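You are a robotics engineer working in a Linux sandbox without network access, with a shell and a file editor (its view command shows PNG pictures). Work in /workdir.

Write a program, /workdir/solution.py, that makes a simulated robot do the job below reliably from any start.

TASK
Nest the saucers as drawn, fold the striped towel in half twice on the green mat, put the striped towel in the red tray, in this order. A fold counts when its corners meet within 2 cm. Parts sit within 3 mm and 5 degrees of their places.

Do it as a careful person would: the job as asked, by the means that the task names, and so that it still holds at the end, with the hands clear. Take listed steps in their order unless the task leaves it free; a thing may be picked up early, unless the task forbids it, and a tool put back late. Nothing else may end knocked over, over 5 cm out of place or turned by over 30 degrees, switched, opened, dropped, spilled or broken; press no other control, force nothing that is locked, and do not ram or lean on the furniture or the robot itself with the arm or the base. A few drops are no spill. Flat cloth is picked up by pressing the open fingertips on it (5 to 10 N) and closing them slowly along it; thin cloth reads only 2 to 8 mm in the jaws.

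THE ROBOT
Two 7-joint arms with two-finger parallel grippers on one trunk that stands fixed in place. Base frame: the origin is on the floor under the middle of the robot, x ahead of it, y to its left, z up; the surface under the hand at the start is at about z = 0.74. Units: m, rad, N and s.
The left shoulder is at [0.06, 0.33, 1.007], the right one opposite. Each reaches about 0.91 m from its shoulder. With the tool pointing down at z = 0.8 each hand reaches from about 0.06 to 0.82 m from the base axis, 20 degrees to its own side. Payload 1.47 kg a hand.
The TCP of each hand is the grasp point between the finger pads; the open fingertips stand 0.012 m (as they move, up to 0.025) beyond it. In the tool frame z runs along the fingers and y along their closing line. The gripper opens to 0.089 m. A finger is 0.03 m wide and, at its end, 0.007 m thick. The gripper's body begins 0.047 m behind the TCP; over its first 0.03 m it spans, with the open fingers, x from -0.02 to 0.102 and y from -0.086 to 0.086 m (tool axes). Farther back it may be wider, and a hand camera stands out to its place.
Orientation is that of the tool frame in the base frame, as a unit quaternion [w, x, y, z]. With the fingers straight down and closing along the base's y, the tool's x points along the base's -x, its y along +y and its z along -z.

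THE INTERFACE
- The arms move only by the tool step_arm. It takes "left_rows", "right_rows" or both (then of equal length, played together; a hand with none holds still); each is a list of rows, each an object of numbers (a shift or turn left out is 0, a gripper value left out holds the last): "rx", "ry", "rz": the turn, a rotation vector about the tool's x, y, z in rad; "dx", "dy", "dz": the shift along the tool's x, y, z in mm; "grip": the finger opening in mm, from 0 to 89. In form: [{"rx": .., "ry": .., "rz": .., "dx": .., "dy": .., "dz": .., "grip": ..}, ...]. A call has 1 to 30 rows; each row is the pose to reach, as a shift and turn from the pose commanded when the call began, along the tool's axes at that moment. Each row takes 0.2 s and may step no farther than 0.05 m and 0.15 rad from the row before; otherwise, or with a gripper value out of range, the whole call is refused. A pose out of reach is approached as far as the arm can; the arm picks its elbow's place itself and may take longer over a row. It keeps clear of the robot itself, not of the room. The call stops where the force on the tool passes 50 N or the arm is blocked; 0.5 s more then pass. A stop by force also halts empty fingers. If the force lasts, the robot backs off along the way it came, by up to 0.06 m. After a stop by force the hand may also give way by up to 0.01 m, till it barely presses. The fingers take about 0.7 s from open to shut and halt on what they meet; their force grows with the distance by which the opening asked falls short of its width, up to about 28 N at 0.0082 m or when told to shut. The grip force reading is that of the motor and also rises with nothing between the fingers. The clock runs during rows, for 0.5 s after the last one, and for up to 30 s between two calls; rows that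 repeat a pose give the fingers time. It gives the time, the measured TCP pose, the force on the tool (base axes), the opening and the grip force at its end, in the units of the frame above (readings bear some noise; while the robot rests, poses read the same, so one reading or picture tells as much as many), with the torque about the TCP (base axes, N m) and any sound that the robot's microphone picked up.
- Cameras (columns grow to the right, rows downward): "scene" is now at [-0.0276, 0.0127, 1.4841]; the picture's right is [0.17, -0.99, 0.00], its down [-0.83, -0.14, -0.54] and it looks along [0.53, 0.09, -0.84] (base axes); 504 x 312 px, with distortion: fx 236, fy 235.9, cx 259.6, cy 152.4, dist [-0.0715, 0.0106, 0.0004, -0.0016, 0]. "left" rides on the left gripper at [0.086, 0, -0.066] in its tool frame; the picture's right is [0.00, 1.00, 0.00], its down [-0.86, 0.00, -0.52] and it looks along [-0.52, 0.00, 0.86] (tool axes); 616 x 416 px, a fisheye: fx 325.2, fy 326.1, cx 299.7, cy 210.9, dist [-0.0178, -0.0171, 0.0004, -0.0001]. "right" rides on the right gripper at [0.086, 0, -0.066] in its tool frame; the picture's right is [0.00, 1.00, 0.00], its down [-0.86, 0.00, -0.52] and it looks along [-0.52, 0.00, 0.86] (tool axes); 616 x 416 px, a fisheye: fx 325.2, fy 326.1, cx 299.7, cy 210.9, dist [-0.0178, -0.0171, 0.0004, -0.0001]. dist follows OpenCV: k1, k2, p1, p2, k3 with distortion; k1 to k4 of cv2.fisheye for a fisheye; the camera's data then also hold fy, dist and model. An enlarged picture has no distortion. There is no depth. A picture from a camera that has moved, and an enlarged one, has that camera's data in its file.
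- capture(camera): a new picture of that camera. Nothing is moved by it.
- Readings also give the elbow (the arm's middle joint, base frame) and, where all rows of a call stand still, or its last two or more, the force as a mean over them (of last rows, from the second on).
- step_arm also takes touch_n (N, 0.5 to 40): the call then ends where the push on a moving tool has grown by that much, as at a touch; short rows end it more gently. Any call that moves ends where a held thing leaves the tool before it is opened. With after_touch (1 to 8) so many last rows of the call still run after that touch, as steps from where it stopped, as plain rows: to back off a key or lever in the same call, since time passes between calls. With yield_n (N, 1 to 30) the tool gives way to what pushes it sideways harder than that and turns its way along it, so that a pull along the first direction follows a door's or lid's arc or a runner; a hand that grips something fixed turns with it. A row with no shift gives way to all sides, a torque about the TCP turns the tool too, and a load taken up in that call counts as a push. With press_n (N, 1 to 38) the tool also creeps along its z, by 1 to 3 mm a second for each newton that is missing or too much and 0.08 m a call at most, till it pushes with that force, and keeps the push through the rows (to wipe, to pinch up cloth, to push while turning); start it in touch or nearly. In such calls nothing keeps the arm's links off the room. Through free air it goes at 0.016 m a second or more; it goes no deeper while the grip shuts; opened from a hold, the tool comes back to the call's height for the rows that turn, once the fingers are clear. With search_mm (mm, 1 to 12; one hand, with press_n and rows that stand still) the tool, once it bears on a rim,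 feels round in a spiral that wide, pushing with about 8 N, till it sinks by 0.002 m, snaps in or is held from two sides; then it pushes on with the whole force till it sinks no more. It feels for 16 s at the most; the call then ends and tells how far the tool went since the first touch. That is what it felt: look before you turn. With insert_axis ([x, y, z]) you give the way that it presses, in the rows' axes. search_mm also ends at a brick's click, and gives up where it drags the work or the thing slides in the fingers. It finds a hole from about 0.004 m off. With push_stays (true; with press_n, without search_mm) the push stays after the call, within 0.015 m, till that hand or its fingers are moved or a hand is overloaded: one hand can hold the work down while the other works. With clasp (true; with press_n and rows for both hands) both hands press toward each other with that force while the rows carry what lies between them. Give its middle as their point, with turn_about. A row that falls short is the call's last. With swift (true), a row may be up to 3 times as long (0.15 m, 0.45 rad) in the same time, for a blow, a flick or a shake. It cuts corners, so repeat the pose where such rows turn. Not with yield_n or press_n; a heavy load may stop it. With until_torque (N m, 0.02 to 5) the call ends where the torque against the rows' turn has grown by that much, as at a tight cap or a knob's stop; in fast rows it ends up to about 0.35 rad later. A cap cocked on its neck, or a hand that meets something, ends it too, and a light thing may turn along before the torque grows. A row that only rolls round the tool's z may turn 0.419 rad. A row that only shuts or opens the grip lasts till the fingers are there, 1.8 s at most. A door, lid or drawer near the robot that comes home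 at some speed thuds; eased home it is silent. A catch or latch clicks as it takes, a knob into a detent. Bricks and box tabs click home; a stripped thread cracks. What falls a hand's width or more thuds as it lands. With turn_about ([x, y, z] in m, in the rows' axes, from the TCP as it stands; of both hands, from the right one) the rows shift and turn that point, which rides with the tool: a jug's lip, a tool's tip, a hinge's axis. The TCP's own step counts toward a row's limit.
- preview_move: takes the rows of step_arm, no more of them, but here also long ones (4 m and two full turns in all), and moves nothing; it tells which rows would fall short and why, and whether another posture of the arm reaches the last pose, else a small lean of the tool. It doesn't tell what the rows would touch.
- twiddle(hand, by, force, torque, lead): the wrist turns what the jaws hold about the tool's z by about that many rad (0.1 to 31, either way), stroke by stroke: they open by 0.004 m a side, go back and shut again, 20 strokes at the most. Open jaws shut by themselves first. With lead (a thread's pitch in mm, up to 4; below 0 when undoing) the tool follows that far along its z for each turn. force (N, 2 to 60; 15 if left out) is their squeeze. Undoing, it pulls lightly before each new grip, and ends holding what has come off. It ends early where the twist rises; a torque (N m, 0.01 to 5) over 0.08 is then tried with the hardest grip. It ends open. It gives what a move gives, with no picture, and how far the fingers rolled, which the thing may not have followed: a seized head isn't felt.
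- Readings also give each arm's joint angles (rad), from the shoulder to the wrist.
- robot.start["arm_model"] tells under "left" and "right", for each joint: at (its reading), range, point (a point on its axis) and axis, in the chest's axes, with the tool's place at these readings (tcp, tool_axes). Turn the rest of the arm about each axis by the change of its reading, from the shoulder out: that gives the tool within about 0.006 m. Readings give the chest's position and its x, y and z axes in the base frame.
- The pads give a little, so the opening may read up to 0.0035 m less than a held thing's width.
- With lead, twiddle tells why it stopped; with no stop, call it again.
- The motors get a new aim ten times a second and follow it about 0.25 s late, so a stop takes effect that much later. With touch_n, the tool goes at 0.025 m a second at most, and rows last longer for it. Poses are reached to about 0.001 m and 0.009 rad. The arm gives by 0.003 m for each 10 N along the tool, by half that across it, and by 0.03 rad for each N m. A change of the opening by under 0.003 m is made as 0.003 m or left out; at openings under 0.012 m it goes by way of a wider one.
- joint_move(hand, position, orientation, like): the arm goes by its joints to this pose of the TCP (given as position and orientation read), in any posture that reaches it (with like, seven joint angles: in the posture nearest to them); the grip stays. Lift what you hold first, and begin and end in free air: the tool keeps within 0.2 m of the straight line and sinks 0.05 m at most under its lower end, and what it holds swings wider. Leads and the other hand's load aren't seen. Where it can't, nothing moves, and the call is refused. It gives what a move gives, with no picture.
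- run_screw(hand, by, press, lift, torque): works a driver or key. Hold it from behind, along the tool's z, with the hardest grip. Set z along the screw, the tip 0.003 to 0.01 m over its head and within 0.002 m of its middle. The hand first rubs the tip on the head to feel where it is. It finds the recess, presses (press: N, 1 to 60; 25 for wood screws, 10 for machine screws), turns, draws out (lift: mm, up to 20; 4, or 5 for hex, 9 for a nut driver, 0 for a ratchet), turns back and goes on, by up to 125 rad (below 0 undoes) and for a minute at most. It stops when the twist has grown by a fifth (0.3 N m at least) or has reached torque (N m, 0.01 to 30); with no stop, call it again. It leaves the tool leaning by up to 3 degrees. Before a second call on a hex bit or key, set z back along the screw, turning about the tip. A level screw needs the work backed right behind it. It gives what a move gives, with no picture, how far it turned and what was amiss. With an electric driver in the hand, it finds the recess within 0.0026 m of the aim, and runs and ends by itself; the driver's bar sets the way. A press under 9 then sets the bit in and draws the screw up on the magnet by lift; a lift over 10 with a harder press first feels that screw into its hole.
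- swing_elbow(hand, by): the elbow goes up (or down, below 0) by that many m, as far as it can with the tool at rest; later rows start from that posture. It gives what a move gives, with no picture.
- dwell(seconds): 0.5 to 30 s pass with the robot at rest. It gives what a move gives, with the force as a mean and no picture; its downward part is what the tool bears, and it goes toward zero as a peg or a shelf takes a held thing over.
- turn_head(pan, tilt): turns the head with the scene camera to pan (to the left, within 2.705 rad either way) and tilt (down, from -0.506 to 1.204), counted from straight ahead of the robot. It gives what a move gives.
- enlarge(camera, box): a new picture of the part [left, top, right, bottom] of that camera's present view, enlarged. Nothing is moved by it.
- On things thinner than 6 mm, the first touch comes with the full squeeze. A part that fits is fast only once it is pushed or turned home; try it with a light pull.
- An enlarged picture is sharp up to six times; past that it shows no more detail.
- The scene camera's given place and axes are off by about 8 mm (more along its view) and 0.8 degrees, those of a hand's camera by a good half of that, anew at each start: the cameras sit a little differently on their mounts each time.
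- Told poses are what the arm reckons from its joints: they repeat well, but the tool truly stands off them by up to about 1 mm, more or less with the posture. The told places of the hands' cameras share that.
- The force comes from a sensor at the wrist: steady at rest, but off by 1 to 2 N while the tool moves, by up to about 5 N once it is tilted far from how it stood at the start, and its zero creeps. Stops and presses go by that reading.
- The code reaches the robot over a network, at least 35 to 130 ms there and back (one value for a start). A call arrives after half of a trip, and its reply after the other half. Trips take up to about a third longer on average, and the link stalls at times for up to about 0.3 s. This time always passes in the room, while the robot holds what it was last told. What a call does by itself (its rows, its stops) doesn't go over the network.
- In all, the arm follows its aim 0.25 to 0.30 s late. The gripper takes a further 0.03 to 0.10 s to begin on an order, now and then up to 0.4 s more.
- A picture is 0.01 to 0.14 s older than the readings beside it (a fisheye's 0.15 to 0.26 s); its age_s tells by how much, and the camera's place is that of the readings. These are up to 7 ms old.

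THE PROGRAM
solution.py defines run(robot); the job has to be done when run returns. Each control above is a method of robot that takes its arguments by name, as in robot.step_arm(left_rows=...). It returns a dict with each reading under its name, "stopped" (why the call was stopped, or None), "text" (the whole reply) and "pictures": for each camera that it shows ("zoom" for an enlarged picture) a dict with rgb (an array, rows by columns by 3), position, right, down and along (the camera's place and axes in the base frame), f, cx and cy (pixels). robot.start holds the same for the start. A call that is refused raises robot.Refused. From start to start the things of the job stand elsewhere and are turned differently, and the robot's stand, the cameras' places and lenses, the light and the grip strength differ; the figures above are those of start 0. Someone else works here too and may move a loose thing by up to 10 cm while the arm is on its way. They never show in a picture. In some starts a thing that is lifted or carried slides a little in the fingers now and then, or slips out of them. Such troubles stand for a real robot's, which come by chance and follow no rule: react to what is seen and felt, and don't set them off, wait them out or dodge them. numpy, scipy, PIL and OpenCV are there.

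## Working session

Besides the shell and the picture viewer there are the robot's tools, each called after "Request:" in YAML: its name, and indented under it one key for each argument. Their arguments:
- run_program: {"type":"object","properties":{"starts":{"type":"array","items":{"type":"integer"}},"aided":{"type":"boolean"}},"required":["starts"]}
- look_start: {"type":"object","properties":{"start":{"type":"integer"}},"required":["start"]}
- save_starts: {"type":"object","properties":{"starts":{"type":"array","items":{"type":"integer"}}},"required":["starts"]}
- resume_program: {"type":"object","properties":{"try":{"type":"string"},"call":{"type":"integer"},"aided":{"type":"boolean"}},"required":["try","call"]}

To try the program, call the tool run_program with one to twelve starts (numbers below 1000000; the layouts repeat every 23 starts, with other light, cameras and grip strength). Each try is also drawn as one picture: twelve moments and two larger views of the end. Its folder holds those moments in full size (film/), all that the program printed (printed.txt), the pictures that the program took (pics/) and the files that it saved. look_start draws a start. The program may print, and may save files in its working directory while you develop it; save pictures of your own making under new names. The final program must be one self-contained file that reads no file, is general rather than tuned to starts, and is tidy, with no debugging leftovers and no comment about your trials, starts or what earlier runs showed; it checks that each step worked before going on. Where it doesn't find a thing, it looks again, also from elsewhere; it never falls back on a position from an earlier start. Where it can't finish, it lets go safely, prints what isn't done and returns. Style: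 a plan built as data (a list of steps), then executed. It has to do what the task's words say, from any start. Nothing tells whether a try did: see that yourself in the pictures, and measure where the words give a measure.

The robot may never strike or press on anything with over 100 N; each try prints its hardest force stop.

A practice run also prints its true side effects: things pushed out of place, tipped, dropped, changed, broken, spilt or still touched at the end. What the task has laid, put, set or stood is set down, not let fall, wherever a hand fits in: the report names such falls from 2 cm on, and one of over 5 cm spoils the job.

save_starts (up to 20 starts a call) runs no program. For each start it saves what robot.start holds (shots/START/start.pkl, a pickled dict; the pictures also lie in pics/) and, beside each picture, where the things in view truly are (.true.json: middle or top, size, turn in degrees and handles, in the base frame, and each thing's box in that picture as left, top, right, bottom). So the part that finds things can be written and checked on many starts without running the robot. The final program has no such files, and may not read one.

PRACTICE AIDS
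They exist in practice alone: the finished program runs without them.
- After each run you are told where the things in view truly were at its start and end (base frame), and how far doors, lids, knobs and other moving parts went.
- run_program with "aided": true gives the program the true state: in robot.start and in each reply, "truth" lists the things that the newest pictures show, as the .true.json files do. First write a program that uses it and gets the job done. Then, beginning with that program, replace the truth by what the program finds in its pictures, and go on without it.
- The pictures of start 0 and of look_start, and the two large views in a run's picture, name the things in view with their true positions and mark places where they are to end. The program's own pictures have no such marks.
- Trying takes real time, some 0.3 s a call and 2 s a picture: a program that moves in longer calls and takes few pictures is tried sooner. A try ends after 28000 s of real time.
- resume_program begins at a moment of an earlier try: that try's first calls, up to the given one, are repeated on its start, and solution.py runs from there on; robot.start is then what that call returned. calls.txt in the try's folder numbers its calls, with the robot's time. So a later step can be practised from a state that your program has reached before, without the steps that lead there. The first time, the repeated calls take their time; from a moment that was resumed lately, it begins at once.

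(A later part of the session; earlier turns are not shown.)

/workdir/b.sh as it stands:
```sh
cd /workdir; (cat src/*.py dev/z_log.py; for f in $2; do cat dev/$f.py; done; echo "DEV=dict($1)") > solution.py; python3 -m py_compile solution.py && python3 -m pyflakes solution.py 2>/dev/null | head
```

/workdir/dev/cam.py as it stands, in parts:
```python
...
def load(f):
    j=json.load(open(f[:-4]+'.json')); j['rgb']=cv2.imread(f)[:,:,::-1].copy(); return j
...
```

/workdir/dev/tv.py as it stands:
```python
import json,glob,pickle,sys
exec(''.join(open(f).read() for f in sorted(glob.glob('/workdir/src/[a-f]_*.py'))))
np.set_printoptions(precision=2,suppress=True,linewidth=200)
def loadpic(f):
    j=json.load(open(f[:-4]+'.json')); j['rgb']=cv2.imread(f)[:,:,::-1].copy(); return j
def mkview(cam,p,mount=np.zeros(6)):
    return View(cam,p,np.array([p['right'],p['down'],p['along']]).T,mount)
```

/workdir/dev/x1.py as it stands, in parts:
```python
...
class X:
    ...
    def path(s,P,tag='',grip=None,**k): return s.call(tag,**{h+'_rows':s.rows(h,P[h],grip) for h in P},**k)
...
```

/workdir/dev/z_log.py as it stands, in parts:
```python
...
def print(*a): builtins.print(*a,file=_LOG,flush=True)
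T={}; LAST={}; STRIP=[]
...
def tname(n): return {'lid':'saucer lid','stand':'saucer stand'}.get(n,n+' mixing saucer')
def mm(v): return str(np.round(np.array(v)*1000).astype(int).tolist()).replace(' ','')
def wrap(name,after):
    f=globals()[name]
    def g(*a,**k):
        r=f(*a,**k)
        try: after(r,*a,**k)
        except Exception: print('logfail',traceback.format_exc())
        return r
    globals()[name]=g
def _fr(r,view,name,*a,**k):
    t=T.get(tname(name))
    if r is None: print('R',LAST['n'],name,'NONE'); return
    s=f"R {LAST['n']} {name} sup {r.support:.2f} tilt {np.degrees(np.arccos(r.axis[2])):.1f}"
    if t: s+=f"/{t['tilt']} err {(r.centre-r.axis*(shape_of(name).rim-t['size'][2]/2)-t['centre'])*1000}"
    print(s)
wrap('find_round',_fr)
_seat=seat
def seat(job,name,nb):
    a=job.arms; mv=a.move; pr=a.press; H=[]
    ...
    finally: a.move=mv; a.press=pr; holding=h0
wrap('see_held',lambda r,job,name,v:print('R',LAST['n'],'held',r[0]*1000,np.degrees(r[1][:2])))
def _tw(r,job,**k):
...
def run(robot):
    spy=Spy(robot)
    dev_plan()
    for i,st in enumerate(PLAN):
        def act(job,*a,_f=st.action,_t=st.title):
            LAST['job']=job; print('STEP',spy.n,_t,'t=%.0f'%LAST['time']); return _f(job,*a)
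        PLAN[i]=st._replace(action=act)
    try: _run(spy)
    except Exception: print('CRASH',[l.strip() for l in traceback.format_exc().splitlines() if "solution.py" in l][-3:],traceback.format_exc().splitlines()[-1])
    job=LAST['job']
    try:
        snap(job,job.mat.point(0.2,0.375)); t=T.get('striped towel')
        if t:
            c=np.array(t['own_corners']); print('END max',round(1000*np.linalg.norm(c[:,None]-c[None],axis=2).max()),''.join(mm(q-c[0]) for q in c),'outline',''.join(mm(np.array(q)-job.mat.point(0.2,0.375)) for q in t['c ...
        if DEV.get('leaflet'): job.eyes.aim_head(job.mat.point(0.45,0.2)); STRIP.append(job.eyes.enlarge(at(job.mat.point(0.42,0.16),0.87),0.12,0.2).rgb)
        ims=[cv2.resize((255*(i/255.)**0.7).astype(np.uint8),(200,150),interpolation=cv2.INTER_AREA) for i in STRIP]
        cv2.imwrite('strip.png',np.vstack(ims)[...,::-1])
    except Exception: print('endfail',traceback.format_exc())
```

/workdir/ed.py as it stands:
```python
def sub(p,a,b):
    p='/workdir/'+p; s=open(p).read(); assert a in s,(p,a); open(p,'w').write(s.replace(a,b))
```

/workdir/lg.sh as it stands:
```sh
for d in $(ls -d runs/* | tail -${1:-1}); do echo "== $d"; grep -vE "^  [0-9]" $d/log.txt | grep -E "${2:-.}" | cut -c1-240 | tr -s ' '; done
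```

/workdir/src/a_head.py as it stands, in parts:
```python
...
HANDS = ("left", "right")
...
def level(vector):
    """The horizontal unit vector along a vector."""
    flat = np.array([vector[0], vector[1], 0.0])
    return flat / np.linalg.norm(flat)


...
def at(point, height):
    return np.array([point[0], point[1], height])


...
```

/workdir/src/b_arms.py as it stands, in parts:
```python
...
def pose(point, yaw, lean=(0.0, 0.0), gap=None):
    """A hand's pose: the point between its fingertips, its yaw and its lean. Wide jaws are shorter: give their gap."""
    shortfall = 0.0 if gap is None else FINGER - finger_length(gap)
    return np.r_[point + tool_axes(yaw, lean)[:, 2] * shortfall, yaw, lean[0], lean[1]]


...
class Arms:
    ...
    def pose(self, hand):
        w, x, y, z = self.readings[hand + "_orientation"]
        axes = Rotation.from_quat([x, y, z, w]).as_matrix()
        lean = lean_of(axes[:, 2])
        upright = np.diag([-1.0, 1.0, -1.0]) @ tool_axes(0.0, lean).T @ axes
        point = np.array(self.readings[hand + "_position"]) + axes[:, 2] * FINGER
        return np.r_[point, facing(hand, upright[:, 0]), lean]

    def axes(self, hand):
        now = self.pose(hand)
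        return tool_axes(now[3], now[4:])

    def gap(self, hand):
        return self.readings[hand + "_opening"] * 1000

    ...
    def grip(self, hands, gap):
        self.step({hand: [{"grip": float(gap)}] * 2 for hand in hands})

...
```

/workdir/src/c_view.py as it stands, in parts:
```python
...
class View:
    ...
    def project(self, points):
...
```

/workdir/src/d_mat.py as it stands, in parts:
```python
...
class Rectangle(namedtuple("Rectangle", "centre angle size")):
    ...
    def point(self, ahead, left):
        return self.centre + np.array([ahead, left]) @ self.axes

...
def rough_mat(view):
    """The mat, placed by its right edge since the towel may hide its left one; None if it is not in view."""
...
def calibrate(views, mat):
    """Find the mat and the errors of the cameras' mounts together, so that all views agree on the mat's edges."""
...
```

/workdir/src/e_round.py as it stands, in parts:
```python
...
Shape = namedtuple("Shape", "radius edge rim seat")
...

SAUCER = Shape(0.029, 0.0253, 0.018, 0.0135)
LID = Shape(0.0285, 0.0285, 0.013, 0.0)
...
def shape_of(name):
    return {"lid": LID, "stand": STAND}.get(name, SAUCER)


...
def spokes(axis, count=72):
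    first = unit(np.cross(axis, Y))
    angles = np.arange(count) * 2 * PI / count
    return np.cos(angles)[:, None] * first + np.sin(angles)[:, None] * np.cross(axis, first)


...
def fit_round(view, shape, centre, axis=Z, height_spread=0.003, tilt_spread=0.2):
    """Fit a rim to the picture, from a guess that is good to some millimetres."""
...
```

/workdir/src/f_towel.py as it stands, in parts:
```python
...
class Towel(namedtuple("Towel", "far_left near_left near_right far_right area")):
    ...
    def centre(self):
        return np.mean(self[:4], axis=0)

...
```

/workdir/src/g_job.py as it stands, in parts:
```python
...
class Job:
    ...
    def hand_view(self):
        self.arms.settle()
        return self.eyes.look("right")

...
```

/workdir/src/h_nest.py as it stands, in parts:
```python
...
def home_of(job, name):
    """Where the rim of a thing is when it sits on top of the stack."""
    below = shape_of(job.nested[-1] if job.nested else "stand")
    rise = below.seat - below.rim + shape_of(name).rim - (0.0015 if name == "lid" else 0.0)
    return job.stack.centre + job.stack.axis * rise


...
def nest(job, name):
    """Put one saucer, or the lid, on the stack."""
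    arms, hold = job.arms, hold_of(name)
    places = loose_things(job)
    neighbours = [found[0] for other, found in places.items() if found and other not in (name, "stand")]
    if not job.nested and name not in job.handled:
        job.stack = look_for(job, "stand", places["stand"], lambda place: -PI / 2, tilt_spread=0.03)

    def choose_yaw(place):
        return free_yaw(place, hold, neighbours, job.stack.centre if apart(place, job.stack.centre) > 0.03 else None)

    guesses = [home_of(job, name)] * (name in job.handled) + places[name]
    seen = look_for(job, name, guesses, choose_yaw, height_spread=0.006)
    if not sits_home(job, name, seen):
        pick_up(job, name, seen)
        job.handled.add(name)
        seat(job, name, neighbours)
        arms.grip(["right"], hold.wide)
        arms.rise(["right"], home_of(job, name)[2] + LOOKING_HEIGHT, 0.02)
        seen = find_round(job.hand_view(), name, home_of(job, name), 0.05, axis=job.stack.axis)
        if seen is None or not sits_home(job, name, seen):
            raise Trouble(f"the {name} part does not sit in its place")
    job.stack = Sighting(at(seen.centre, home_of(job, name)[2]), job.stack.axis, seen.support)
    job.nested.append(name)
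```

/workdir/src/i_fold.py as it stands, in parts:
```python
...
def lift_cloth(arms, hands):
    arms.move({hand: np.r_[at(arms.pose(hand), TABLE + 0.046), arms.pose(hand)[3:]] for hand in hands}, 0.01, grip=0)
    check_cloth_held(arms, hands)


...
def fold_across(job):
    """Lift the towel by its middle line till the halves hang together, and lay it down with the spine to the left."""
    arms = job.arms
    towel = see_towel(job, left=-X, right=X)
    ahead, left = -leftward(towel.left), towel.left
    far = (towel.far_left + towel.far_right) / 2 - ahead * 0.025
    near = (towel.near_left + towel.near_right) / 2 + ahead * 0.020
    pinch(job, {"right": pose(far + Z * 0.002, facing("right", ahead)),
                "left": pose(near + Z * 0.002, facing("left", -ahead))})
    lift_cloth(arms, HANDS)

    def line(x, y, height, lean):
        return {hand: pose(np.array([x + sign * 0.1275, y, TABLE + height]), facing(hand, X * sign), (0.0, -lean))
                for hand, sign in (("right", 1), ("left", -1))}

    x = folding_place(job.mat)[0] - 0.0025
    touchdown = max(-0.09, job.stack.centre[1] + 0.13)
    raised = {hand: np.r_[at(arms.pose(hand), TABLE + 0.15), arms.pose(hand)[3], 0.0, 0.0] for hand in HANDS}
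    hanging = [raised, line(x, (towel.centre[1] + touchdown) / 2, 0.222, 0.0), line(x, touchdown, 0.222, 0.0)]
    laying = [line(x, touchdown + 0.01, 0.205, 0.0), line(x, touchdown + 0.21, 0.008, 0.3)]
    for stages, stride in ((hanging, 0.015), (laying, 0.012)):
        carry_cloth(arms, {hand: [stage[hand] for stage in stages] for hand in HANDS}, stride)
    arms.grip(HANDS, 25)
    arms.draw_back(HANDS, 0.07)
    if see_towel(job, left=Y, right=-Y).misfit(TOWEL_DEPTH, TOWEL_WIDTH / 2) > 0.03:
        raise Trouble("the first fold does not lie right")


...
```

View /workdir/v_a.png

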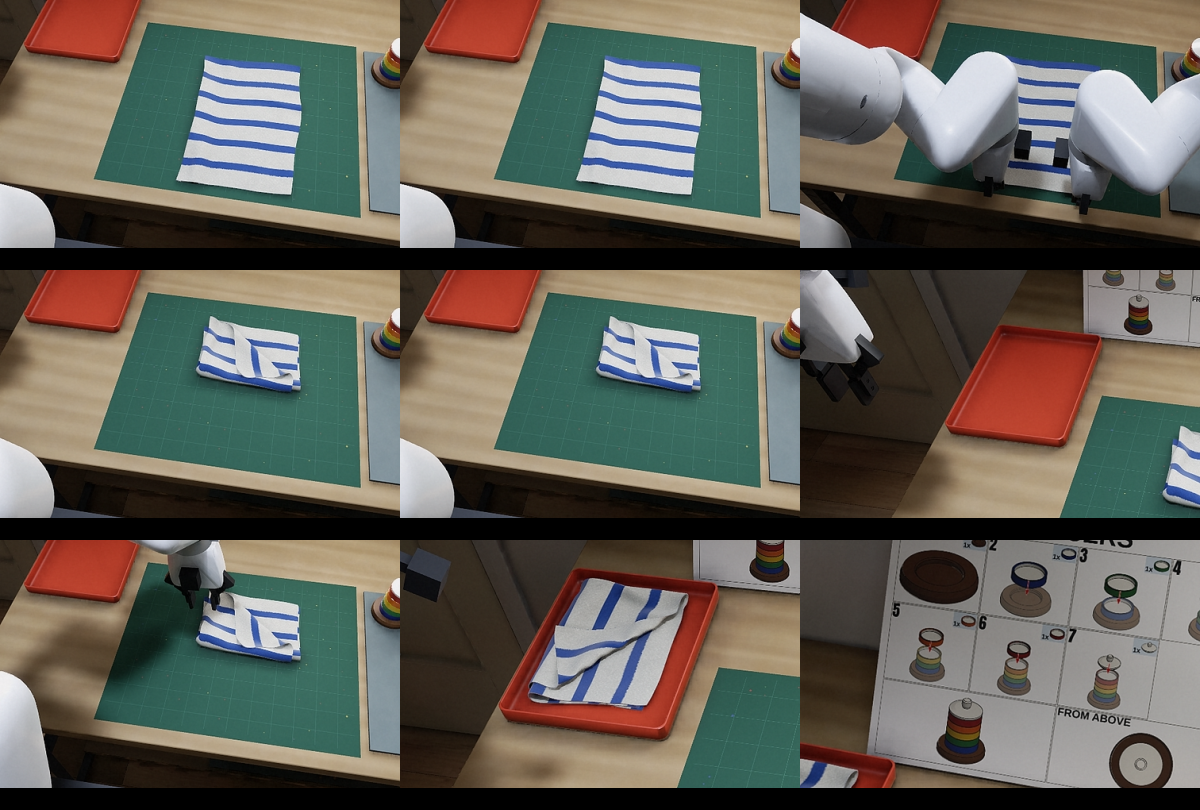

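```bash
cd /workdir && python3 - <<'E'
from ed import sub
sub('src/e_round.py','SAUCER = Shape(0.029, 0.0253,','SAUCER = Shape(0.029, 0.02555,')
sub('src/h_nest.py','''        arms.grip(["right"], hold.wide)
''','''        arms.grip(["right"], hold.wide)
        dev_released(job, name)
''')
sub('src/i_fold.py','''    lift_cloth(arms, HANDS)
    starts =''','''    lift_cloth(arms, HANDS)
    dev_lifted(job)
    starts =''')
sub('src/i_fold.py','''    touchdown = max(-0.09, job.stack.centre[1] + 0.13)''','''    touchdown = max(-0.09, job.stack.centre[1] + 0.13) if job.stack else -0.09''')
sub('dev/z_log.py',"wrap('see_held'","""def dev_released(job,name):
    s=fit_round(job.hand_view(),shape_of(name),home_of(job,name)); t=T.get(tname(name)); st=T.get('saucer stand')
    print('R released',name,'sup %.2f'%s.support,'A-home(tool)',(s.centre-home_of(job,name))@job.arms.axes('right')*1000,np.degrees(s.axis[:2]),mm(np.array(t['centre'])-st['centre']) if t else '',mm(st['centre'][:2]) if st else '')
def dev_lifted(job):
    a=job.arms; print('W lifted',[(round(a.gap(h),1),a.readings[h+'_finger_force']) for h in HANDS]); v=job.hand_view(); STRIP.append(v.rgb)
    t=T.get('striped towel')
    if t: print('W  up',''.join(mm(np.array(q)-a.pose('right')[:3]) for q in t['own_corners'][1:3]))
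wrap('see_held'""")
sub('dev/z_log.py',"    print(s)\nwrap('see_towel',_tw)","    print(s)\n    if r.area<0.1 and LAST.get('area',1)-r.area>0.01: STRIP.append(job.towel_view.rgb)\n    LAST['area']=r.area\nwrap('see_towel',_tw)")
sub('dev/z_log.py',"at(job.mat.point(0.42,0.16),0.87),0.12,0.2)","at(job.mat.point(0.42,0.14),0.87),0.14,0.22)")
E
sh b.sh "leaflet=1"
```

```text
(no output)
```

Request:
run_program:
  starts: [1,2,3,4,5,6]
  aided: true

```text
start 1: the program ran to its end; ended at 103 s after 75 calls; force stops 0; side effects: none; picture: runs/089_start1/film.png
truly, at the start (base frame, m): blue mixing saucer middle [0.231, -0.316, 0.753], turned -13.0 degrees; green mixing saucer middle [0.455, -0.285, 0.755], turned 105.0 degrees; yellow mixing saucer middle [0.34, -0.238, 0.755], turned 95.0 degrees; orange mixing saucer middle [0.46, -0.416, 0.753], turned -90.0 degrees; red mixing saucer middle [0.369, -0.353, 0.755], turned -90.0 degrees; saucer lid middle [0.236, -0.207, 0.76], turned 65.0 degrees; striped towel middle [0.358, 0.366, 0.742], its own corners [[0.52, 0.555, 0.735], [0.222, 0.567, 0.712], [0.204, 0.164, 0.742], [0.504, 0.158, 0.744]], 98% lying open; green mat top [0.425, 0.05, 0.74], turned -90.0 degrees; linen tray top [0.625, 0.425, 0.744], turned -90.0 degrees; saucer stand middle [0.555, -0.257, 0.753], turned -90.0 degrees; saucer board middle [0.425, -0.305, 0.743], turned -90.0 degrees; red tray middle [0.625, 0.425, 0.752], turned -90.0 degrees
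truly, at the end (base frame, m): blue mixing saucer middle [0.231, -0.316, 0.753], turned -13.0 degrees; green mixing saucer middle [0.455, -0.285, 0.755], turned 105.0 degrees; yellow mixing saucer middle [0.34, -0.238, 0.755], turned 95.0 degrees; orange mixing saucer middle [0.46, -0.416, 0.753], turned -90.0 degrees; red mixing saucer middle [0.369, -0.353, 0.755], turned -90.0 degrees; saucer lid middle [0.236, -0.207, 0.76], turned 65.0 degrees; striped towel middle [0.358, 0.366, 0.742], its own corners [[0.52, 0.555, 0.735], [0.222, 0.567, 0.712], [0.204, 0.164, 0.742], [0.504, 0.158, 0.744]], 98% lying open; green mat top [0.425, 0.05, 0.74], turned -90.0 degrees; linen tray top [0.625, 0.425, 0.744], turned -90.0 degrees; saucer board middle [0.425, -0.305, 0.743], turned -90.0 degrees; red tray middle [0.625, 0.425, 0.752], turned -90.0 degrees; saucer stand middle [0.555, -0.257, 0.753], turned -90.0 degrees

start 2: the program ran to its end; ended at 114 s after 83 calls; force stops 0; side effects: none; picture: runs/089_start2/film.png
truly, at the start (base frame, m): blue mixing saucer middle [0.295, -0.347, 0.755], turned -71.0 degrees; green mixing saucer middle [0.503, -0.18, 0.755], turned 83.0 degrees; yellow mixing saucer middle [0.405, -0.156, 0.755], turned 110.0 degrees; orange mixing saucer middle [0.593, -0.335, 0.755], turned 157.0 degrees; red mixing saucer middle [0.43, -0.354, 0.755], turned -104.0 degrees; saucer lid middle [0.279, -0.161, 0.759], turned 6.0 degrees; striped towel middle [0.371, 0.467, 0.732], its own corners [[0.49, 0.613, 0.635], [0.198, 0.625, 0.682], [0.258, 0.246, 0.742], [0.553, 0.295, 0.744]], 86% lying open; green mat top [0.475, 0.1, 0.74], turned -90.0 degrees; linen tray top [0.675, 0.475, 0.744], turned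 -90.0 degrees; saucer board middle [0.475, -0.255, 0.743], turned -90.0 degrees; saucer stand middle [0.605, -0.207, 0.753], turned -90.0 degrees; red tray middle [0.675, 0.475, 0.752], turned -90.0 degrees
truly, at the end (base frame, m): blue mixing saucer middle [0.293, -0.347, 0.755], turned -71.0 degrees; green mixing saucer middle [0.503, -0.18, 0.755], turned 83.0 degrees; yellow mixing saucer middle [0.405, -0.156, 0.755], turned 110.0 degrees; orange mixing saucer middle [0.593, -0.335, 0.755], turned 157.0 degrees; red mixing saucer middle [0.43, -0.354, 0.755], turned -104.0 degrees; saucer lid middle [0.279, -0.161, 0.759], turned 6.0 degrees; striped towel middle [0.371, 0.467, 0.732], its own corners [[0.49, 0.613, 0.635], [0.198, 0.625, 0.682], [0.258, 0.246, 0.742], [0.553, 0.295, 0.744]], 86% lying open; green mat top [0.475, 0.1, 0.74], turned -90.0 degrees; linen tray top [0.675, 0.475, 0.744], turned -90.0 degrees; saucer board middle [0.475, -0.255, 0.743], turned -90.0 degrees; red tray middle [0.675, 0.475, 0.752], turned -90.0 degrees; saucer stand middle [0.605, -0.207, 0.753], turned -90.0 degrees

start 3: the program ran to its end; ended at 319 s after 236 calls; force stops 0; side effects: none; picture: runs/089_start3/film.png
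truly, at the start (base frame, m): blue mixing saucer middle [0.3, -0.351, 0.755], turned 125.0 degrees; green mixing saucer middle [0.606, -0.316, 0.755], turned -108.0 degrees; yellow mixing saucer middle [0.419, -0.207, 0.755], turned -90.0 degrees; orange mixing saucer middle [0.49, -0.197, 0.755], turned -89.0 degrees; red mixing saucer middle [0.416, -0.346, 0.755], turned -111.0 degrees; saucer lid middle [0.307, -0.236, 0.76], turned 150.0 degrees; striped towel middle [0.372, 0.39, 0.738], its own corners [[0.458, 0.635, 0.721], [0.232, 0.556, 0.672], [0.285, 0.15, 0.742], [0.573, 0.234, 0.744]], 98% lying open; green mat top [0.475, 0.1, 0.74], turned -90.0 degrees; linen tray top [0.675, 0.475, 0.744], turned -90.0 degrees; saucer board middle [0.475, -0.255, 0.743], turned -90.0 degrees; saucer stand middle [0.605, -0.207, 0.753], turned -90.0 degrees; red tray middle [0.675, 0.475, 0.752], turned -90.0 degrees
truly, at the end (base frame, m): blue mixing saucer middle [0.606, -0.209, 0.764], turned 125.0 degrees; green mixing saucer middle [0.606, -0.21, 0.778], turned 35.0 degrees; yellow mixing saucer middle [0.606, -0.211, 0.791], turned 29.0 degrees; orange mixing saucer middle [0.606, -0.212, 0.805], turned -55.0 degrees; red mixing saucer middle [0.606, -0.213, 0.818], turned -42.0 degrees; saucer lid middle [0.606, -0.214, 0.835], turned 151.0 degrees; striped towel middle [0.443, 0.073, 0.741], its own corners [[0.578, 0.292, 0.741], [0.324, 0.284, 0.742], [0.296, -0.131, 0.742], [0.596, -0.13, 0.744]], 98% lying open; green mat top [0.475, 0.1, 0.74], turned -90.0 degrees; linen tray top [0.675, 0.475, 0.744], turned -90.0 degrees; saucer board middle [0.475, -0.255, 0.743], turned -90.0 degrees; red tray middle [0.675, 0.475, 0.752], turned -90.0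 degrees; saucer stand middle [0.605, -0.208, 0.753], turned -90.0 degrees

start 4: the program ran to its end; ended at 361 s after 246 calls; force stops 0; side effects: none; picture: runs/089_start4/film.png
truly, at the start (base frame, m): blue mixing saucer middle [0.278, -0.543, 0.755], turned -3.0 degrees; green mixing saucer middle [0.46, -0.39, 0.755], turned -10.0 degrees; yellow mixing saucer middle [0.412, -0.256, 0.749], turned -52.0 degrees; orange mixing saucer middle [0.494, -0.551, 0.755], turned 114.0 degrees; red mixing saucer middle [0.369, -0.503, 0.755], turned -90.0 degrees; saucer lid middle [0.276, -0.365, 0.76], turned 95.0 degrees; striped towel middle [0.365, 0.197, 0.743], its own corners [[0.535, 0.393, 0.765], [0.246, 0.419, 0.723], [0.197, 0.007, 0.742], [0.495, -0.021, 0.744]], 100% lying open; green mat top [0.425, -0.1, 0.74], turned -90.0 degrees; linen tray top [0.625, 0.275, 0.744], turned -90.0 degrees; saucer stand middle [0.555, -0.407, 0.753], turned -90.0 degrees; red tray middle [0.625, 0.275, 0.752], turned -90.0 degrees; saucer board middle [0.425, -0.455, 0.743], turned -90.0 degrees
truly, at the end (base frame, m): blue mixing saucer middle [0.556, -0.407, 0.764], turned -3.0 degrees; green mixing saucer middle [0.555, -0.407, 0.778], turned -50.0 degrees; yellow mixing saucer middle [0.556, -0.407, 0.791], turned 5.0 degrees; orange mixing saucer middle [0.557, -0.408, 0.805], turned -165.0 degrees; red mixing saucer middle [0.557, -0.409, 0.818], turned -32.0 degrees; saucer lid middle [0.556, -0.41, 0.835], turned 95.0 degrees; striped towel middle [0.637, 0.285, 0.749], its own corners [[0.544, 0.202, 0.745], [0.553, 0.212, 0.75], [0.553, 0.193, 0.745], [0.546, 0.208, 0.747]], 27% lying open; green mat top [0.425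, -0.1, 0.74], turned -90.0 degrees; linen tray top [0.625, 0.275, 0.744], turned -90.0 degrees; saucer board middle [0.425, -0.455, 0.743], turned -90.0 degrees; saucer stand middle [0.555, -0.407, 0.753], turned -90.0 degrees; red tray middle [0.625, 0.275, 0.752], turned -90.0 degrees

start 5: the program ran to its end; ended at 387 s after 259 calls; force stops 0; side effects: none; picture: runs/089_start5/film.png
truly, at the start (base frame, m): blue mixing saucer middle [0.244, -0.486, 0.755], turned -126.0 degrees; green mixing saucer middle [0.446, -0.399, 0.755], turned -91.0 degrees; yellow mixing saucer middle [0.409, -0.213, 0.749], turned 50.0 degrees; orange mixing saucer middle [0.533, -0.465, 0.755], turned -19.0 degrees; red mixing saucer middle [0.362, -0.432, 0.755], turned -54.0 degrees; saucer lid middle [0.31, -0.323, 0.76], turned -115.0 degrees; striped towel middle [0.332, 0.236, 0.74], its own corners [[0.539, 0.38, 0.745], [0.272, 0.475, 0.714], [0.173, 0.095, 0.673], [0.4, -0.01, 0.744]], 97% lying open; green mat top [0.425, -0.05, 0.74], turned -90.0 degrees; linen tray top [0.625, 0.325, 0.744], turned -90.0 degrees; red tray middle [0.625, 0.325, 0.752], turned -90.0 degrees; saucer board middle [0.425, -0.405, 0.743], turned -90.0 degrees; saucer stand middle [0.555, -0.357, 0.753], turned -90.0 degrees
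truly, at the end (base frame, m): blue mixing saucer middle [0.556, -0.358, 0.764], turned -126.0 degrees; green mixing saucer middle [0.556, -0.359, 0.778], turned -113.0 degrees; yellow mixing saucer middle [0.556, -0.36, 0.791], turned 114.0 degrees; orange mixing saucer middle [0.556, -0.361, 0.805], turned -173.0 degrees; red mixing saucer middle [0.556, -0.362, 0.818], turned 3.0 degrees; saucer lid middle [0.556, -0.363, 0.835], turned -115.0 degrees; striped towel middle [0.64, 0.325, 0.75], its own corners [[0.545, 0.246, 0.745], [0.556, 0.245, 0.75], [0.553, 0.237, 0.748], [0.548, 0.25, 0.748]], 26% lying open; green mat top [0.425, -0.05, 0.74], turned -90.0 degrees; linen tray top [0.625, 0.325, 0.744], turned -90.0 degrees; saucer board middle [0.425, -0.405, 0.743], turned -90.0 degrees; saucer stand middle [0.555, -0.357, 0.753], turned -90.0 degrees; red tray middle [0.625, 0.325, 0.752], turned -90.0 degrees
truly, parts that move: light switch rocker turns from -7 (shut) to 7 (open) degrees: 7 at the start, 7 to 7 on the way, 7 at the end

start 6: the program ran to its end; ended at 345 s after 233 calls; force stops 0; side effects: none; picture: runs/089_start6/film.png
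truly, at the start (base frame, m): blue mixing saucer middle [0.29, -0.413, 0.753], turned 78.0 degrees; green mixing saucer middle [0.463, -0.311, 0.755], turned -106.0 degrees; yellow mixing saucer middle [0.37, -0.28, 0.755], turned -143.0 degrees; orange mixing saucer middle [0.528, -0.409, 0.754], turned 123.0 degrees; red mixing saucer middle [0.392, -0.403, 0.755], turned 78.0 degrees; saucer lid middle [0.248, -0.294, 0.76], turned 140.0 degrees; striped towel middle [0.306, 0.424, 0.728], its own corners [[0.482, 0.558, 0.664], [0.184, 0.556, 0.632], [0.178, 0.246, 0.684], [0.431, 0.212, 0.744]], 78% lying open; green mat top [0.425, 0.05, 0.74], turned -90.0 degrees; linen tray top [0.625, 0.425, 0.744], turned -90.0 degrees; saucer board middle [0.425, -0.305, 0.743], turned -90.0 degrees; saucer stand middle [0.555, -0.257, 0.753], turned -90.0 degrees; red tray middle [0.625, 0.425, 0.752], turned -90.0 degrees
truly, at the end (base frame, m): blue mixing saucer middle [0.556, -0.258, 0.764], turned 78.0 degrees; green mixing saucer middle [0.556, -0.259, 0.778], turned 179.0 degrees; yellow mixing saucer middle [0.556, -0.258, 0.791], turned -86.0 degrees; orange mixing saucer middle [0.557, -0.259, 0.805], turned 127.0 degrees; red mixing saucer middle [0.557, -0.26, 0.818], turned 141.0 degrees; saucer lid middle [0.556, -0.261, 0.835], turned 140.0 degrees; striped towel middle [0.523, 0.035, 0.745], its own corners [[0.595, -0.067, 0.741], [0.586, -0.06, 0.746], [0.609, -0.056, 0.741], [0.589, -0.069, 0.743]], 28% lying open; green mat top [0.425, 0.05, 0.74], turned -90.0 degrees; linen tray top [0.625, 0.425, 0.744], turned -90.0 degrees; saucer board middle [0.425, -0.305, 0.743], turned -90.0 degrees; red tray middle [0.625, 0.425, 0.752], turned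 -90.0 degrees; saucer stand middle [0.555, -0.257, 0.753], turned -90.0 degrees
```

```bash
cd /workdir; sh lg.sh 6 "^(R (rel|pressed|touch False|.*NONE)|END|CRASH|Done|Not|[a-z]|  *#)" | cut -c1-150
```

```text
== runs/089_start1
 # 29 right hand out of reach, approached as far as the arm can: row 2 (row 2: joint 2, 4 at its end (1 is at the shoulder); short by 0.014 m and 0.05
nest the blue part: the right hand does not get to [ 0.2 -0.3 0.8]
 # 39 right hand out of reach, approached as far as the arm can: row 2 (row 2: joint 2, 4 at its end (1 is at the shoulder); short by 0.014 m and 0.05
nest the blue part: the right hand does not get to [ 0.2 -0.3 0.8]
 # 49 right hand out of reach, approached as far as the arm can: row 2 (row 2: joint 2, 4 at its end (1 is at the shoulder); short by 0.014 m and 0.07
nest the blue part: the right hand does not get to [ 0.2 -0.3 0.8]
 # 59 right hand out of reach, approached as far as the arm can: row 2 (row 2: joint 2, 4 at its end (1 is at the shoulder); short by 0.013 m and 0.05
nest the blue part: the right hand does not get to [ 0.2 -0.3 0.8]
 # 69 right hand out of reach, approached as far as the arm can: row 2 (row 2: joint 2, 4 at its end (1 is at the shoulder); short by 0.014 m and 0.05
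nest the blue part: the right hand does not get to [ 0.2 -0.3 0.8]
Not done: nest the blue part; nest the green part; nest the yellow part; nest the orange part; nest the red part; nest the lid part; spread the towel 
END max 503 [0,0,0][-298,12,-23][-316,-391,7][-16,-397,9] outline [-422,-260,2][-122,-266,4][-106,131,-5][-404,143,-28]
== runs/089_start2
 # 30 right hand out of reach, approached as far as the arm can: row 3 (row 3: the arm would meet the robot's body; short by 0.008 m and 0.0 rad)
nest the blue part: the fingers did not close on the blue part
 # 44 right hand out of reach, approached as far as the arm can: row 2 (row 2: the arm would meet the robot's body; short by 0.008 m and 0.0 rad)
nest the blue part: the right hand does not get to [ 0.3 -0.3 0.8]
 # 55 right hand out of reach, approached as far as the arm can: row 2 (row 2: the arm would meet the robot's body; short by 0.01 m and 0.0 rad)
nest the blue part: the right hand does not get to [ 0.3 -0.3 0.8]
 # 66 right hand out of reach, approached as far as the arm can: row 1 (row 1: the arm would meet the robot's body; short by 0.005 m and 0.0 rad)
nest the blue part: the right hand does not get to [ 0.3 -0.3 0.8]
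 # 77 right hand out of reach, approached as far as the arm can: row 1 (row 1: the arm would meet the robot's body; short by 0.004 m and 0.0 rad)
nest the blue part: the right hand does not get to [ 0.3 -0.3 0.8]
Not done: nest the blue part; nest the green part; nest the yellow part; nest the orange part; nest the red part; nest the lid part; spread the towel 
END max 489 [0,0,0][-292,12,47][-232,-367,107][63,-318,109] outline [-476,151,-58][-416,-228,2][-121,-179,4][-173,139,-17]
== runs/089_start3
R pressed [ 0.5 -0.4 0.8]
R released blue sup 0.96 A-home(tool) [-0.8 0.9 -0.6] [ 0.1 -0.4] [1,-1,11] [605,-208]
R released green sup 0.93 A-home(tool) [-0.7 -0.4 -0.2] [0. 0.3] [1,-1,25] [605,-208]
R released yellow sup 0.97 A-home(tool) [-1. 0.7 1.1] [-0.5 -0.4] [2,-1,38] [605,-208]
R released orange sup 0.99 A-home(tool) [-0.6 0.6 0.3] [-0.5 -0.4] [2,0,52] [606,-208]
R released red sup 1.00 A-home(tool) [-0.4 -7.5 -2.1] [0.7 6.3] [-1,-7,67] [606,-208]
nest the red part: the red part does not sit in its place
R pressed [0.7 0.5 1. ]
R released red sup 0.94 A-home(tool) [-0.4 0.4 -0.5] [-0.6 -0.2] [1,-4,65] [605,-208]
R 181 lid NONE
R released lid sup 0.76 A-home(tool) [-0.5 -0.4 1.7] [0.2 3.6] [1,-6,82] [605,-208]
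 # 229 left hand out of reach, approached as far as the arm can: row 15 (row 15: the arm would meet the other arm; short by 0.01 m and 0.0 rad)
fold the towel once: the right hand does not get to [0.6 0.1 0.8]
Not done: fold the towel once; fold the towel again; put the towel in the tray
END max 508 [0,0,0][-254,-8,1][-282,-423,1][18,-422,3] outline [-354,-190,2][-382,-605,2][-82,-604,4][-100,-182,1]
== runs/089_start4
R released blue sup 0.94 A-home(tool) [ 0.8 0.6 -0.3] [0. 0.1] [1,0,11] [555,-407]
R released green sup 0.94 A-home(tool) [ 0.9 -0.2 -0.6] [-0.1 0.1] [0,0,25] [555,-407]
R released yellow sup 0.88 A-home(tool) [-1.2 -0.3 0.9] [-0.2 0.1] [1,0,38] [555,-407]
R pressed [0.8 0.2 0.8]
R released orange sup 0.94 A-home(tool) [-0.9 0.7 0.1] [-0.4 -0.1] [2,0,52] [555,-407]
R released red sup 0.76 A-home(tool) [ 3.1 1. -2.8] [1.4 2.7] [2,-1,65] [555,-407]
R 148 lid NONE
R released lid sup 0.76 A-home(tool) [-1.2 -1.6 2.7] [0.1 4.1] [1,-3,82] [555,-407]
Done.
END max 20 [0,0,0][9,10,5][9,-9,0][2,6,2] outline [-103,65,9][-71,-82,5][125,-54,21][107,81,22]
== runs/089_start5
R released blue sup 0.96 A-home(tool) [-0. 0.1 -0.6] [0.1 0. ] [0,-1,11] [555,-357]
nest the green part: the green part is not between the fingers
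R released green sup 0.93 A-home(tool) [-0.5 0.8 -0.5] [-0.1 0.4] [1,-2,25] [555,-357]
R released yellow sup 0.97 A-home(tool) [-1.1 -0.2 1.5] [-0.7 -0.2] [1,-3,38] [555,-357]
R released orange sup 0.96 A-home(tool) [-0.6 0.2 0.2] [-0.6 -0.2] [1,-3,52] [555,-357]
R pressed [ 0.6 -0.2 0.9]
R released red sup 0.74 A-home(tool) [ 2.7 1.2 -3.4] [1.4 2.3] [2,-3,65] [555,-357]
R 160 lid NONE
R released lid sup 0.76 A-home(tool) [-0.9 -0.3 1.8] [0.4 3.5] [1,-6,82] [555,-357]
Done.
END max 14 [0,0,0][11,-1,5][8,-9,3][3,4,3] outline [-103,55,15][-71,-88,8][130,-65,18][108,73,14]
== runs/089_start6
R pressed [0.3 0.8 1.2]
R released blue sup 0.97 A-home(tool) [ 0.6 0.8 -0.8] [ 0.1 -0.2] [1,0,11] [555,-257]
R released green sup 0.93 A-home(tool) [-0.5 0. -0.4] [0. 0.3] [1,-2,25] [555,-257]
R released yellow sup 0.99 A-home(tool) [-0.3 0.1 1.5] [-0.5 -0.1] [0,-2,38] [555,-257]
R released orange sup 1.00 A-home(tool) [-0.8 1.2 0.4] [-0.6 -0.2] [1,-1,52] [555,-257]
R pressed [ 0.4 -0.4 1.1]
R released red sup 0.76 A-home(tool) [ 2.5 0.8 -2.8] [0.9 2.7] [2,-1,65] [555,-257]
R 149 lid NONE
R released lid sup 0.76 A-home(tool) [-0.8 -0.8 1.8] [0.2 3.5] [1,-4,82] [555,-257]
fold the towel again: the towel is not in sight
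Not done: fold the towel again; put the towel in the tray
END max 24 [0,0,0][-9,7,5][14,11,0][-6,-2,2] outline [-173,-294,19][-171,-501,3][-17,-481,1][-26,-297,12]
```

```bash
cd /workdir && cat >> dev/tv.py <<'E'
import re,os
class Run:
    def __init__(s,d):
        s.d=d; s.log=open(d+'/log.txt').read().split('\n')
        ns=[int(l.split()[0]) for l in open(d+'/calls.txt') if re.search('capture|enlarge|turn_head',l)]
        ps=[p for p in sorted(glob.glob(d+'/pics/*.png')) if '/000_' not in p]; s.pic=dict(zip(ns,ps))
        s.truth={}
        if os.path.exists(d+'/truth.jsonl'):
            for l in open(d+'/truth.jsonl'): j=json.loads(l); s.truth[j['n']]={t['name']:t for t in j['truth']}
        k=[n for n in s.pic if 'scene' not in s.pic[n]][:5]; s.mounts={'right':np.zeros(6),'scene':np.zeros(6),'left':np.zeros(6)}
        V=[s.view(n) for n in k]; s.mat,m=calibrate(V,rough_mat(V[0])); s.mounts.update(m)
    def view(s,n):
        f=s.pic[n]; c='right' if '_right' in f else 'left' if '_left' in f else 'scene'; return mkview(c,loadpic(f),s.mounts[c])
def tname(n): return {'lid':'saucer lid','stand':'saucer stand'}.get(n,n+' mixing saucer')
def draw(v,s,shape,w=240):
    u=v.project(s.centre); h=0.045/np.linalg.norm(s.centre-v.position)*v.picture['f']; k=w/2/h
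    im=cv2.warpAffine(v.rgb,np.array([[k,0,w/2-k*u[0]],[0,k,w/2-k*u[1]]]),(w,w),flags=cv2.INTER_CUBIC).clip(0,255).astype(np.uint8)
    for p in v.project(s.centre+spokes(s.axis,36)*shape.edge): cv2.circle(im,tuple(((p-u)*k+w/2).round().astype(int)),1,(255,0,255),-1)
    return im
def sheet(ims,cols):
    ims=list(ims)+[ims[0]*0]*(-len(ims)%cols); cv2.imwrite('/workdir/v_a.png',np.vstack([np.hstack(ims[i:i+cols]) for i in range(0,len(ims),cols)])[...,::-1])
E
cat > /tmp/t5.py <<'E'
exec(open('/workdir/dev/tv.py').read())
ims=[]; A={}
for d in sys.argv[1:]:
    r=Run(d); L=r.log
    for i,l in enumerate(L):
        if l.startswith('STEP') and 'nest' in l: name=l.split()[4]
        m=re.match(r'R (\d+) held',l)
        if m:
            n=int(m[1]); v=r.view(n); T=r.truth[n]; below=L[i+1].split()[2]; E=[]
            ax=np.array([level(v.told_axes[:,2])*-1,level(v.told_axes[:,0]),-Z])
            for nm,k in ((name,{}),(below,dict(height_spread=0.002,tilt_spread=0.03))):
                t=T[tname(nm)]; P=np.array(t['centre'])+Z*(shape_of(nm).rim-t['size'][2]/2); s=fit_round(v,shape_of(nm),P,**k); E.append(ax@(s.centre-P)*1000)
                if nm==name and name in('lid','red'): ims.append(draw(v,s,shape_of(nm)))
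                if nm==name: s0=s
            A.setdefault(name,[]).append(np.r_[E[0],E[1],E[0]-E[1],s0.support,np.degrees(ax@s0.axis)[:2]])
for k in A: print(k,len(A[k]),np.mean(A[k],0).round(1),np.std(A[k],0)[6:9].round(1))
sheet(ims[:10],5)
E
python3 /tmp/t5.py runs/088_start0 runs/089_start[3456]; python3 - <<'E'
import json,numpy as np
R=[]
for k in range(23):
    T=json.load(open(f'/workdir/shots/{k}/pics/000_scene.true.json')); T=T if isinstance(T,list) else T['things']
    for t in T:
        if 'saucer' in t['name'] and 'board' not in t['name']:
            r=np.hypot(t['centre'][0]-0.06,t['centre'][1]+0.33)
            if r<0.26: R.append((round(r,3),k,t['name'].split()[0 if 'mix' in t['name'] else 1],t['centre'][:2],t['tilt']))
print(*sorted(R),sep='\n')
E
grep -E "^  (2[6-9]|30) " runs/089_start[12]/log.txt | cut -c1-130
```

```text
blue 5 [-0.3 -2.3  0.8 -0.7  0.6  1.7  0.4 -2.9 -0.9  0.2 -3.1  1.8] [1.5 2.9 1.8]
green 6 [ 0.   0.   0.   1.  -0.5 -4.7 -1.   0.5  4.7  0.   0.   0. ] [1.2 1.2 5.5]
yellow 5 [ 0.   0.   0.  -2.8  0.8 -8.   2.8 -0.8  8.   0.   0.   0. ] [2.6 1.6 3.8]
orange 5 [ 0.   0.   0.  -2.7  1.8 -8.7  2.7 -1.8  8.7  0.   0.   0. ] [2.8 1.5 3.7]
red 6 [ 0.   0.   0.  -0.9 -1.5 -8.2  0.9  1.5  8.2  0.   0.   0. ] [1.6 2.7 4. ]
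lid 5 [-1.1  0.3 -1.1  1.2 -0.7 -1.3 -2.3  1.   0.2  0.1 10.   1.1] [1.1 1.6 0.9]
(np.float64(0.172), 1, 'blue', [0.231, -0.316], 11)
(np.float64(0.177), 14, 'lid', [0.236, -0.345], 15)
(np.float64(0.18), 13, 'lid', [0.233, -0.381], 13)
(np.float64(0.181), 15, 'lid', [0.229, -0.264], 11)
(np.float64(0.191), 6, 'lid', [0.248, -0.294], 0)
(np.float64(0.215), 1, 'lid', [0.236, -0.207], 15)
(np.float64(0.216), 11, 'blue', [0.276, -0.332], 0)
(np.float64(0.219), 4, 'lid', [0.276, -0.365], 0)
(np.float64(0.22), 16, 'lid', [0.278, -0.36], 10)
(np.float64(0.221), 15, 'blue', [0.28, -0.353], 0)
(np.float64(0.231), 10, 'lid', [0.286, -0.281], 15)
(np.float64(0.232), 11, 'lid', [0.252, -0.2], 0)
(np.float64(0.232), 17, 'blue', [0.28, -0.403], 0)
(np.float64(0.236), 2, 'blue', [0.295, -0.347], 0)
(np.float64(0.241), 3, 'blue', [0.3, -0.351], 0)
(np.float64(0.241), 5, 'blue', [0.244, -0.486], 0)
(np.float64(0.245), 6, 'blue', [0.29, -0.413], 12)
(np.float64(0.25), 5, 'lid', [0.31, -0.323], 0)
(np.float64(0.253), 14, 'blue', [0.241, -0.507], 15)
(np.float64(0.26), 13, 'blue', [0.266, -0.488], 0)
runs/089_start1/log.txt:  26 t39.7 right [0.229, -0.3156, 0.8491] F [0.0, 0.2, 0.4] op 0.0759 0.0 j7 -1.164 
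runs/089_start1/log.txt:  29 t42.3 right [0.2279, -0.3148, 0.8315] F [0.2, 0.2, 0.1] op 0.0759 0.1 j7 -0.609 
runs/089_start1/log.txt:  30 t43.6 right [0.2278, -0.3151, 0.8932] F [0.3, 0.1, 0.2] op 0.0759 0.1 j7 -0.579 
runs/089_start2/log.txt:  26 t41.8 right [0.293, -0.3455, 0.8494] F [0.0, -0.2, -0.3] op 0.076 0.0 j7 -0.935 
runs/089_start2/log.txt:  29 t44.7 right [0.2951, -0.3461, 0.8035] F [-0.2, -0.4, 0.0] op 0.076 0.1 j7 -0.71 
runs/089_start2/log.txt:  30 t47.0 right [0.2962, -0.3461, 0.7834] F [0.0, -0.3, -0.2] op 0.076 0.0 j7 -0.672 
```

View /workdir/v_a.png

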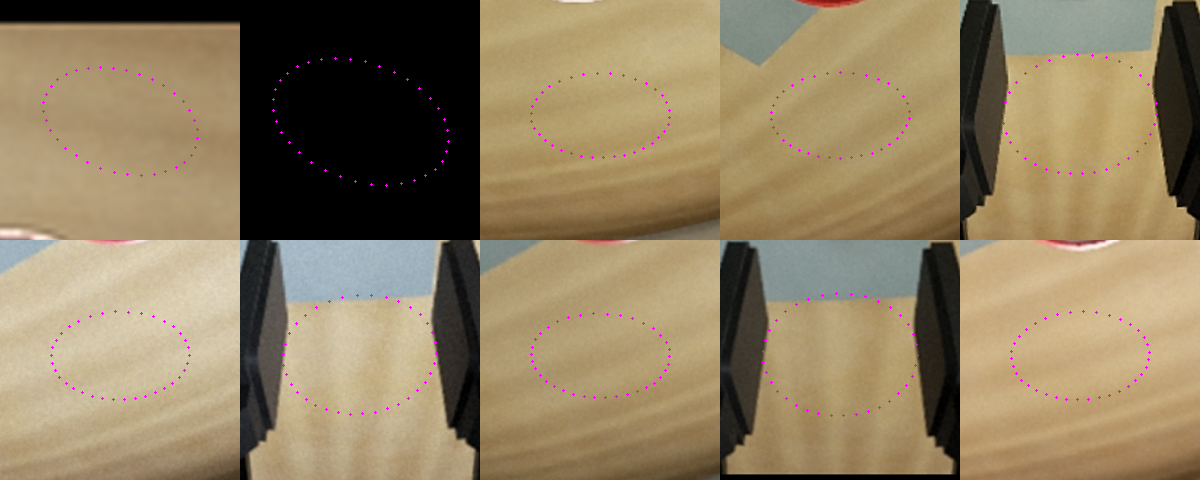

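```bash
cd /workdir && head -30 runs/089_start4/calls.txt | tr '\n' ';'; ls runs/089_start4/pics/*.png | head -14 | sed 's/.*\///' | tr '\n' ' '; cut -c1-10 runs/089_start4/truth.jsonl | head -12 | tr '\n' ' '; grep -c . runs/089_start4/calls.txt; grep -cE "capture|enlarge|turn_head" runs/089_start4/calls.txt; ls runs/089_start4/pics/*.png | wc -l
```

```text
1 3.1 s joint_move;2 6.2 s joint_move;3 7.5 s turn_head;4 7.5 s capture;5 8.8 s turn_head;6 8.9 s capture;7 9.0 s enlarge;8 12.2 s step_arm;9 13.3 s dwell;10 13.4 s capture;11 16.6 s step_arm;12 17.7 s dwell;13 17.8 s capture;14 21.0 s step_arm;15 22.1 s dwell;16 22.1 s capture;17 24.8 s step_arm;18 25.9 s dwell;19 26.0 s capture;20 27.6 s step_arm;21 29.0 s step_arm;22 29.1 s enlarge;23 32.7 s step_arm;24 33.8 s dwell;25 33.9 s capture;26 36.8 s step_arm;27 38.0 s dwell;28 38.1 s capture;29 39.3 s step_arm;30 41.1 s step_arm;000_left.png 000_right.png 000_scene.png 005_scene.png 007_scene.png 008_zoom.png 011_right.png 015_right.png 019_right.png 022_right.png 026_zoom.png 030_right.png 034_right.png 038_right.png {"n": 4, " {"n": 6, " {"n": 7, " {"n": 10,  {"n": 13,  {"n": 16,  {"n": 19,  {"n": 22,  {"n": 25,  {"n": 28,  {"n": 32,  {"n": 37,  246
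66
66
```

```bash
cd /workdir && sed -i "s/'capture|enlarge|turn_head'/'capture|enlarge'/" dev/tv.py && python3 /tmp/t5.py runs/088_start0 runs/089_start[3456]; grep -E "^  (2[6-9]|30) |^  [0-9]+ .*0.7[67]" runs/089_start6/log.txt | grep -E "\[0.2[45]" | cut -c1-130; python3 - <<'E'
import pickle,json
s=pickle.load(open('/workdir/shots/0/start.pkl','rb')); m=s['arm_model']['right']; print(m)
E
```

```text
blue 5 [ 0.5  0.2 -0.  -0.2  0.6  0.1  0.7 -0.4 -0.1  0.9 -0.4 -0.7] [0.4 0.3 0.3]
green 6 [ 0.6  0.6 -0.2 -0.2  0.4 -0.1  0.8  0.2 -0.1  0.9  0.2  0.1] [0.7 0.5 0.3]
yellow 5 [0.1 0.3 0.8 0.1 0.1 0.1 0.  0.2 0.7 0.9 0.7 0.1] [0.4 0.4 0.4]
orange 5 [-0.1  0.1  0.4 -0.3  0.5  0.6  0.1 -0.4 -0.2  0.9  0.4 -0.2] [0.4 0.6 0.3]
red 6 [ 0.4  0.5  0.3 -0.2  0.6  1.5  0.6 -0.1 -1.2  0.9  0.3  0.4] [0.8 0.8 0.6]
lid 5 [ 2.3  0.6  0.3 -0.2  0.5 -0.1  2.6  0.1  0.4  0.7  2.   2. ] [0.6 0.5 0.6]
{'at': [0.87738, -0.28868, -0.21101, 2.05896, -0.06161, 1.36572, -2.45411], 'range': [[-3.05433, 3.05433], [-2.02458, 2.05949], [-3.05433, 3.05433], [-0.05236, 3.15905], [-3.05433, 3.05433], [-1.65806, 3.10669], [-3.05433, 3.05433]], 'point': [[0.06, -0.33, 0.0], [0.06, -0.33, 0.0], [0.0067, -0.3942, 0.2809], [0.0466, -0.3633, 0.2955], [0.3209, -0.1442, 0.3015], [0.3209, -0.1442, 0.3015], [0.3797, -0.0961, 0.2045]], 'axis': [[0.0, 0.0, 1.0], [-0.7691, 0.6392, 0.0], [-0.182, -0.219, 0.9586], [-0.6237, 0.7794, 0.0596], [0.7567, 0.6212, -0.2036], [-0.6346, 0.7728, -0.0007], [0.0005, -0.0005, -1.0]], 'slides': [False, False, False, False, False, False, False], 'tcp': [0.3798, -0.0961, 0.0547], 'tool_axes': [[-1.0, 0.0, -0.0005], [0.0, 1.0, -0.0005], [0.0005, -0.0005, -1.0]]}
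```

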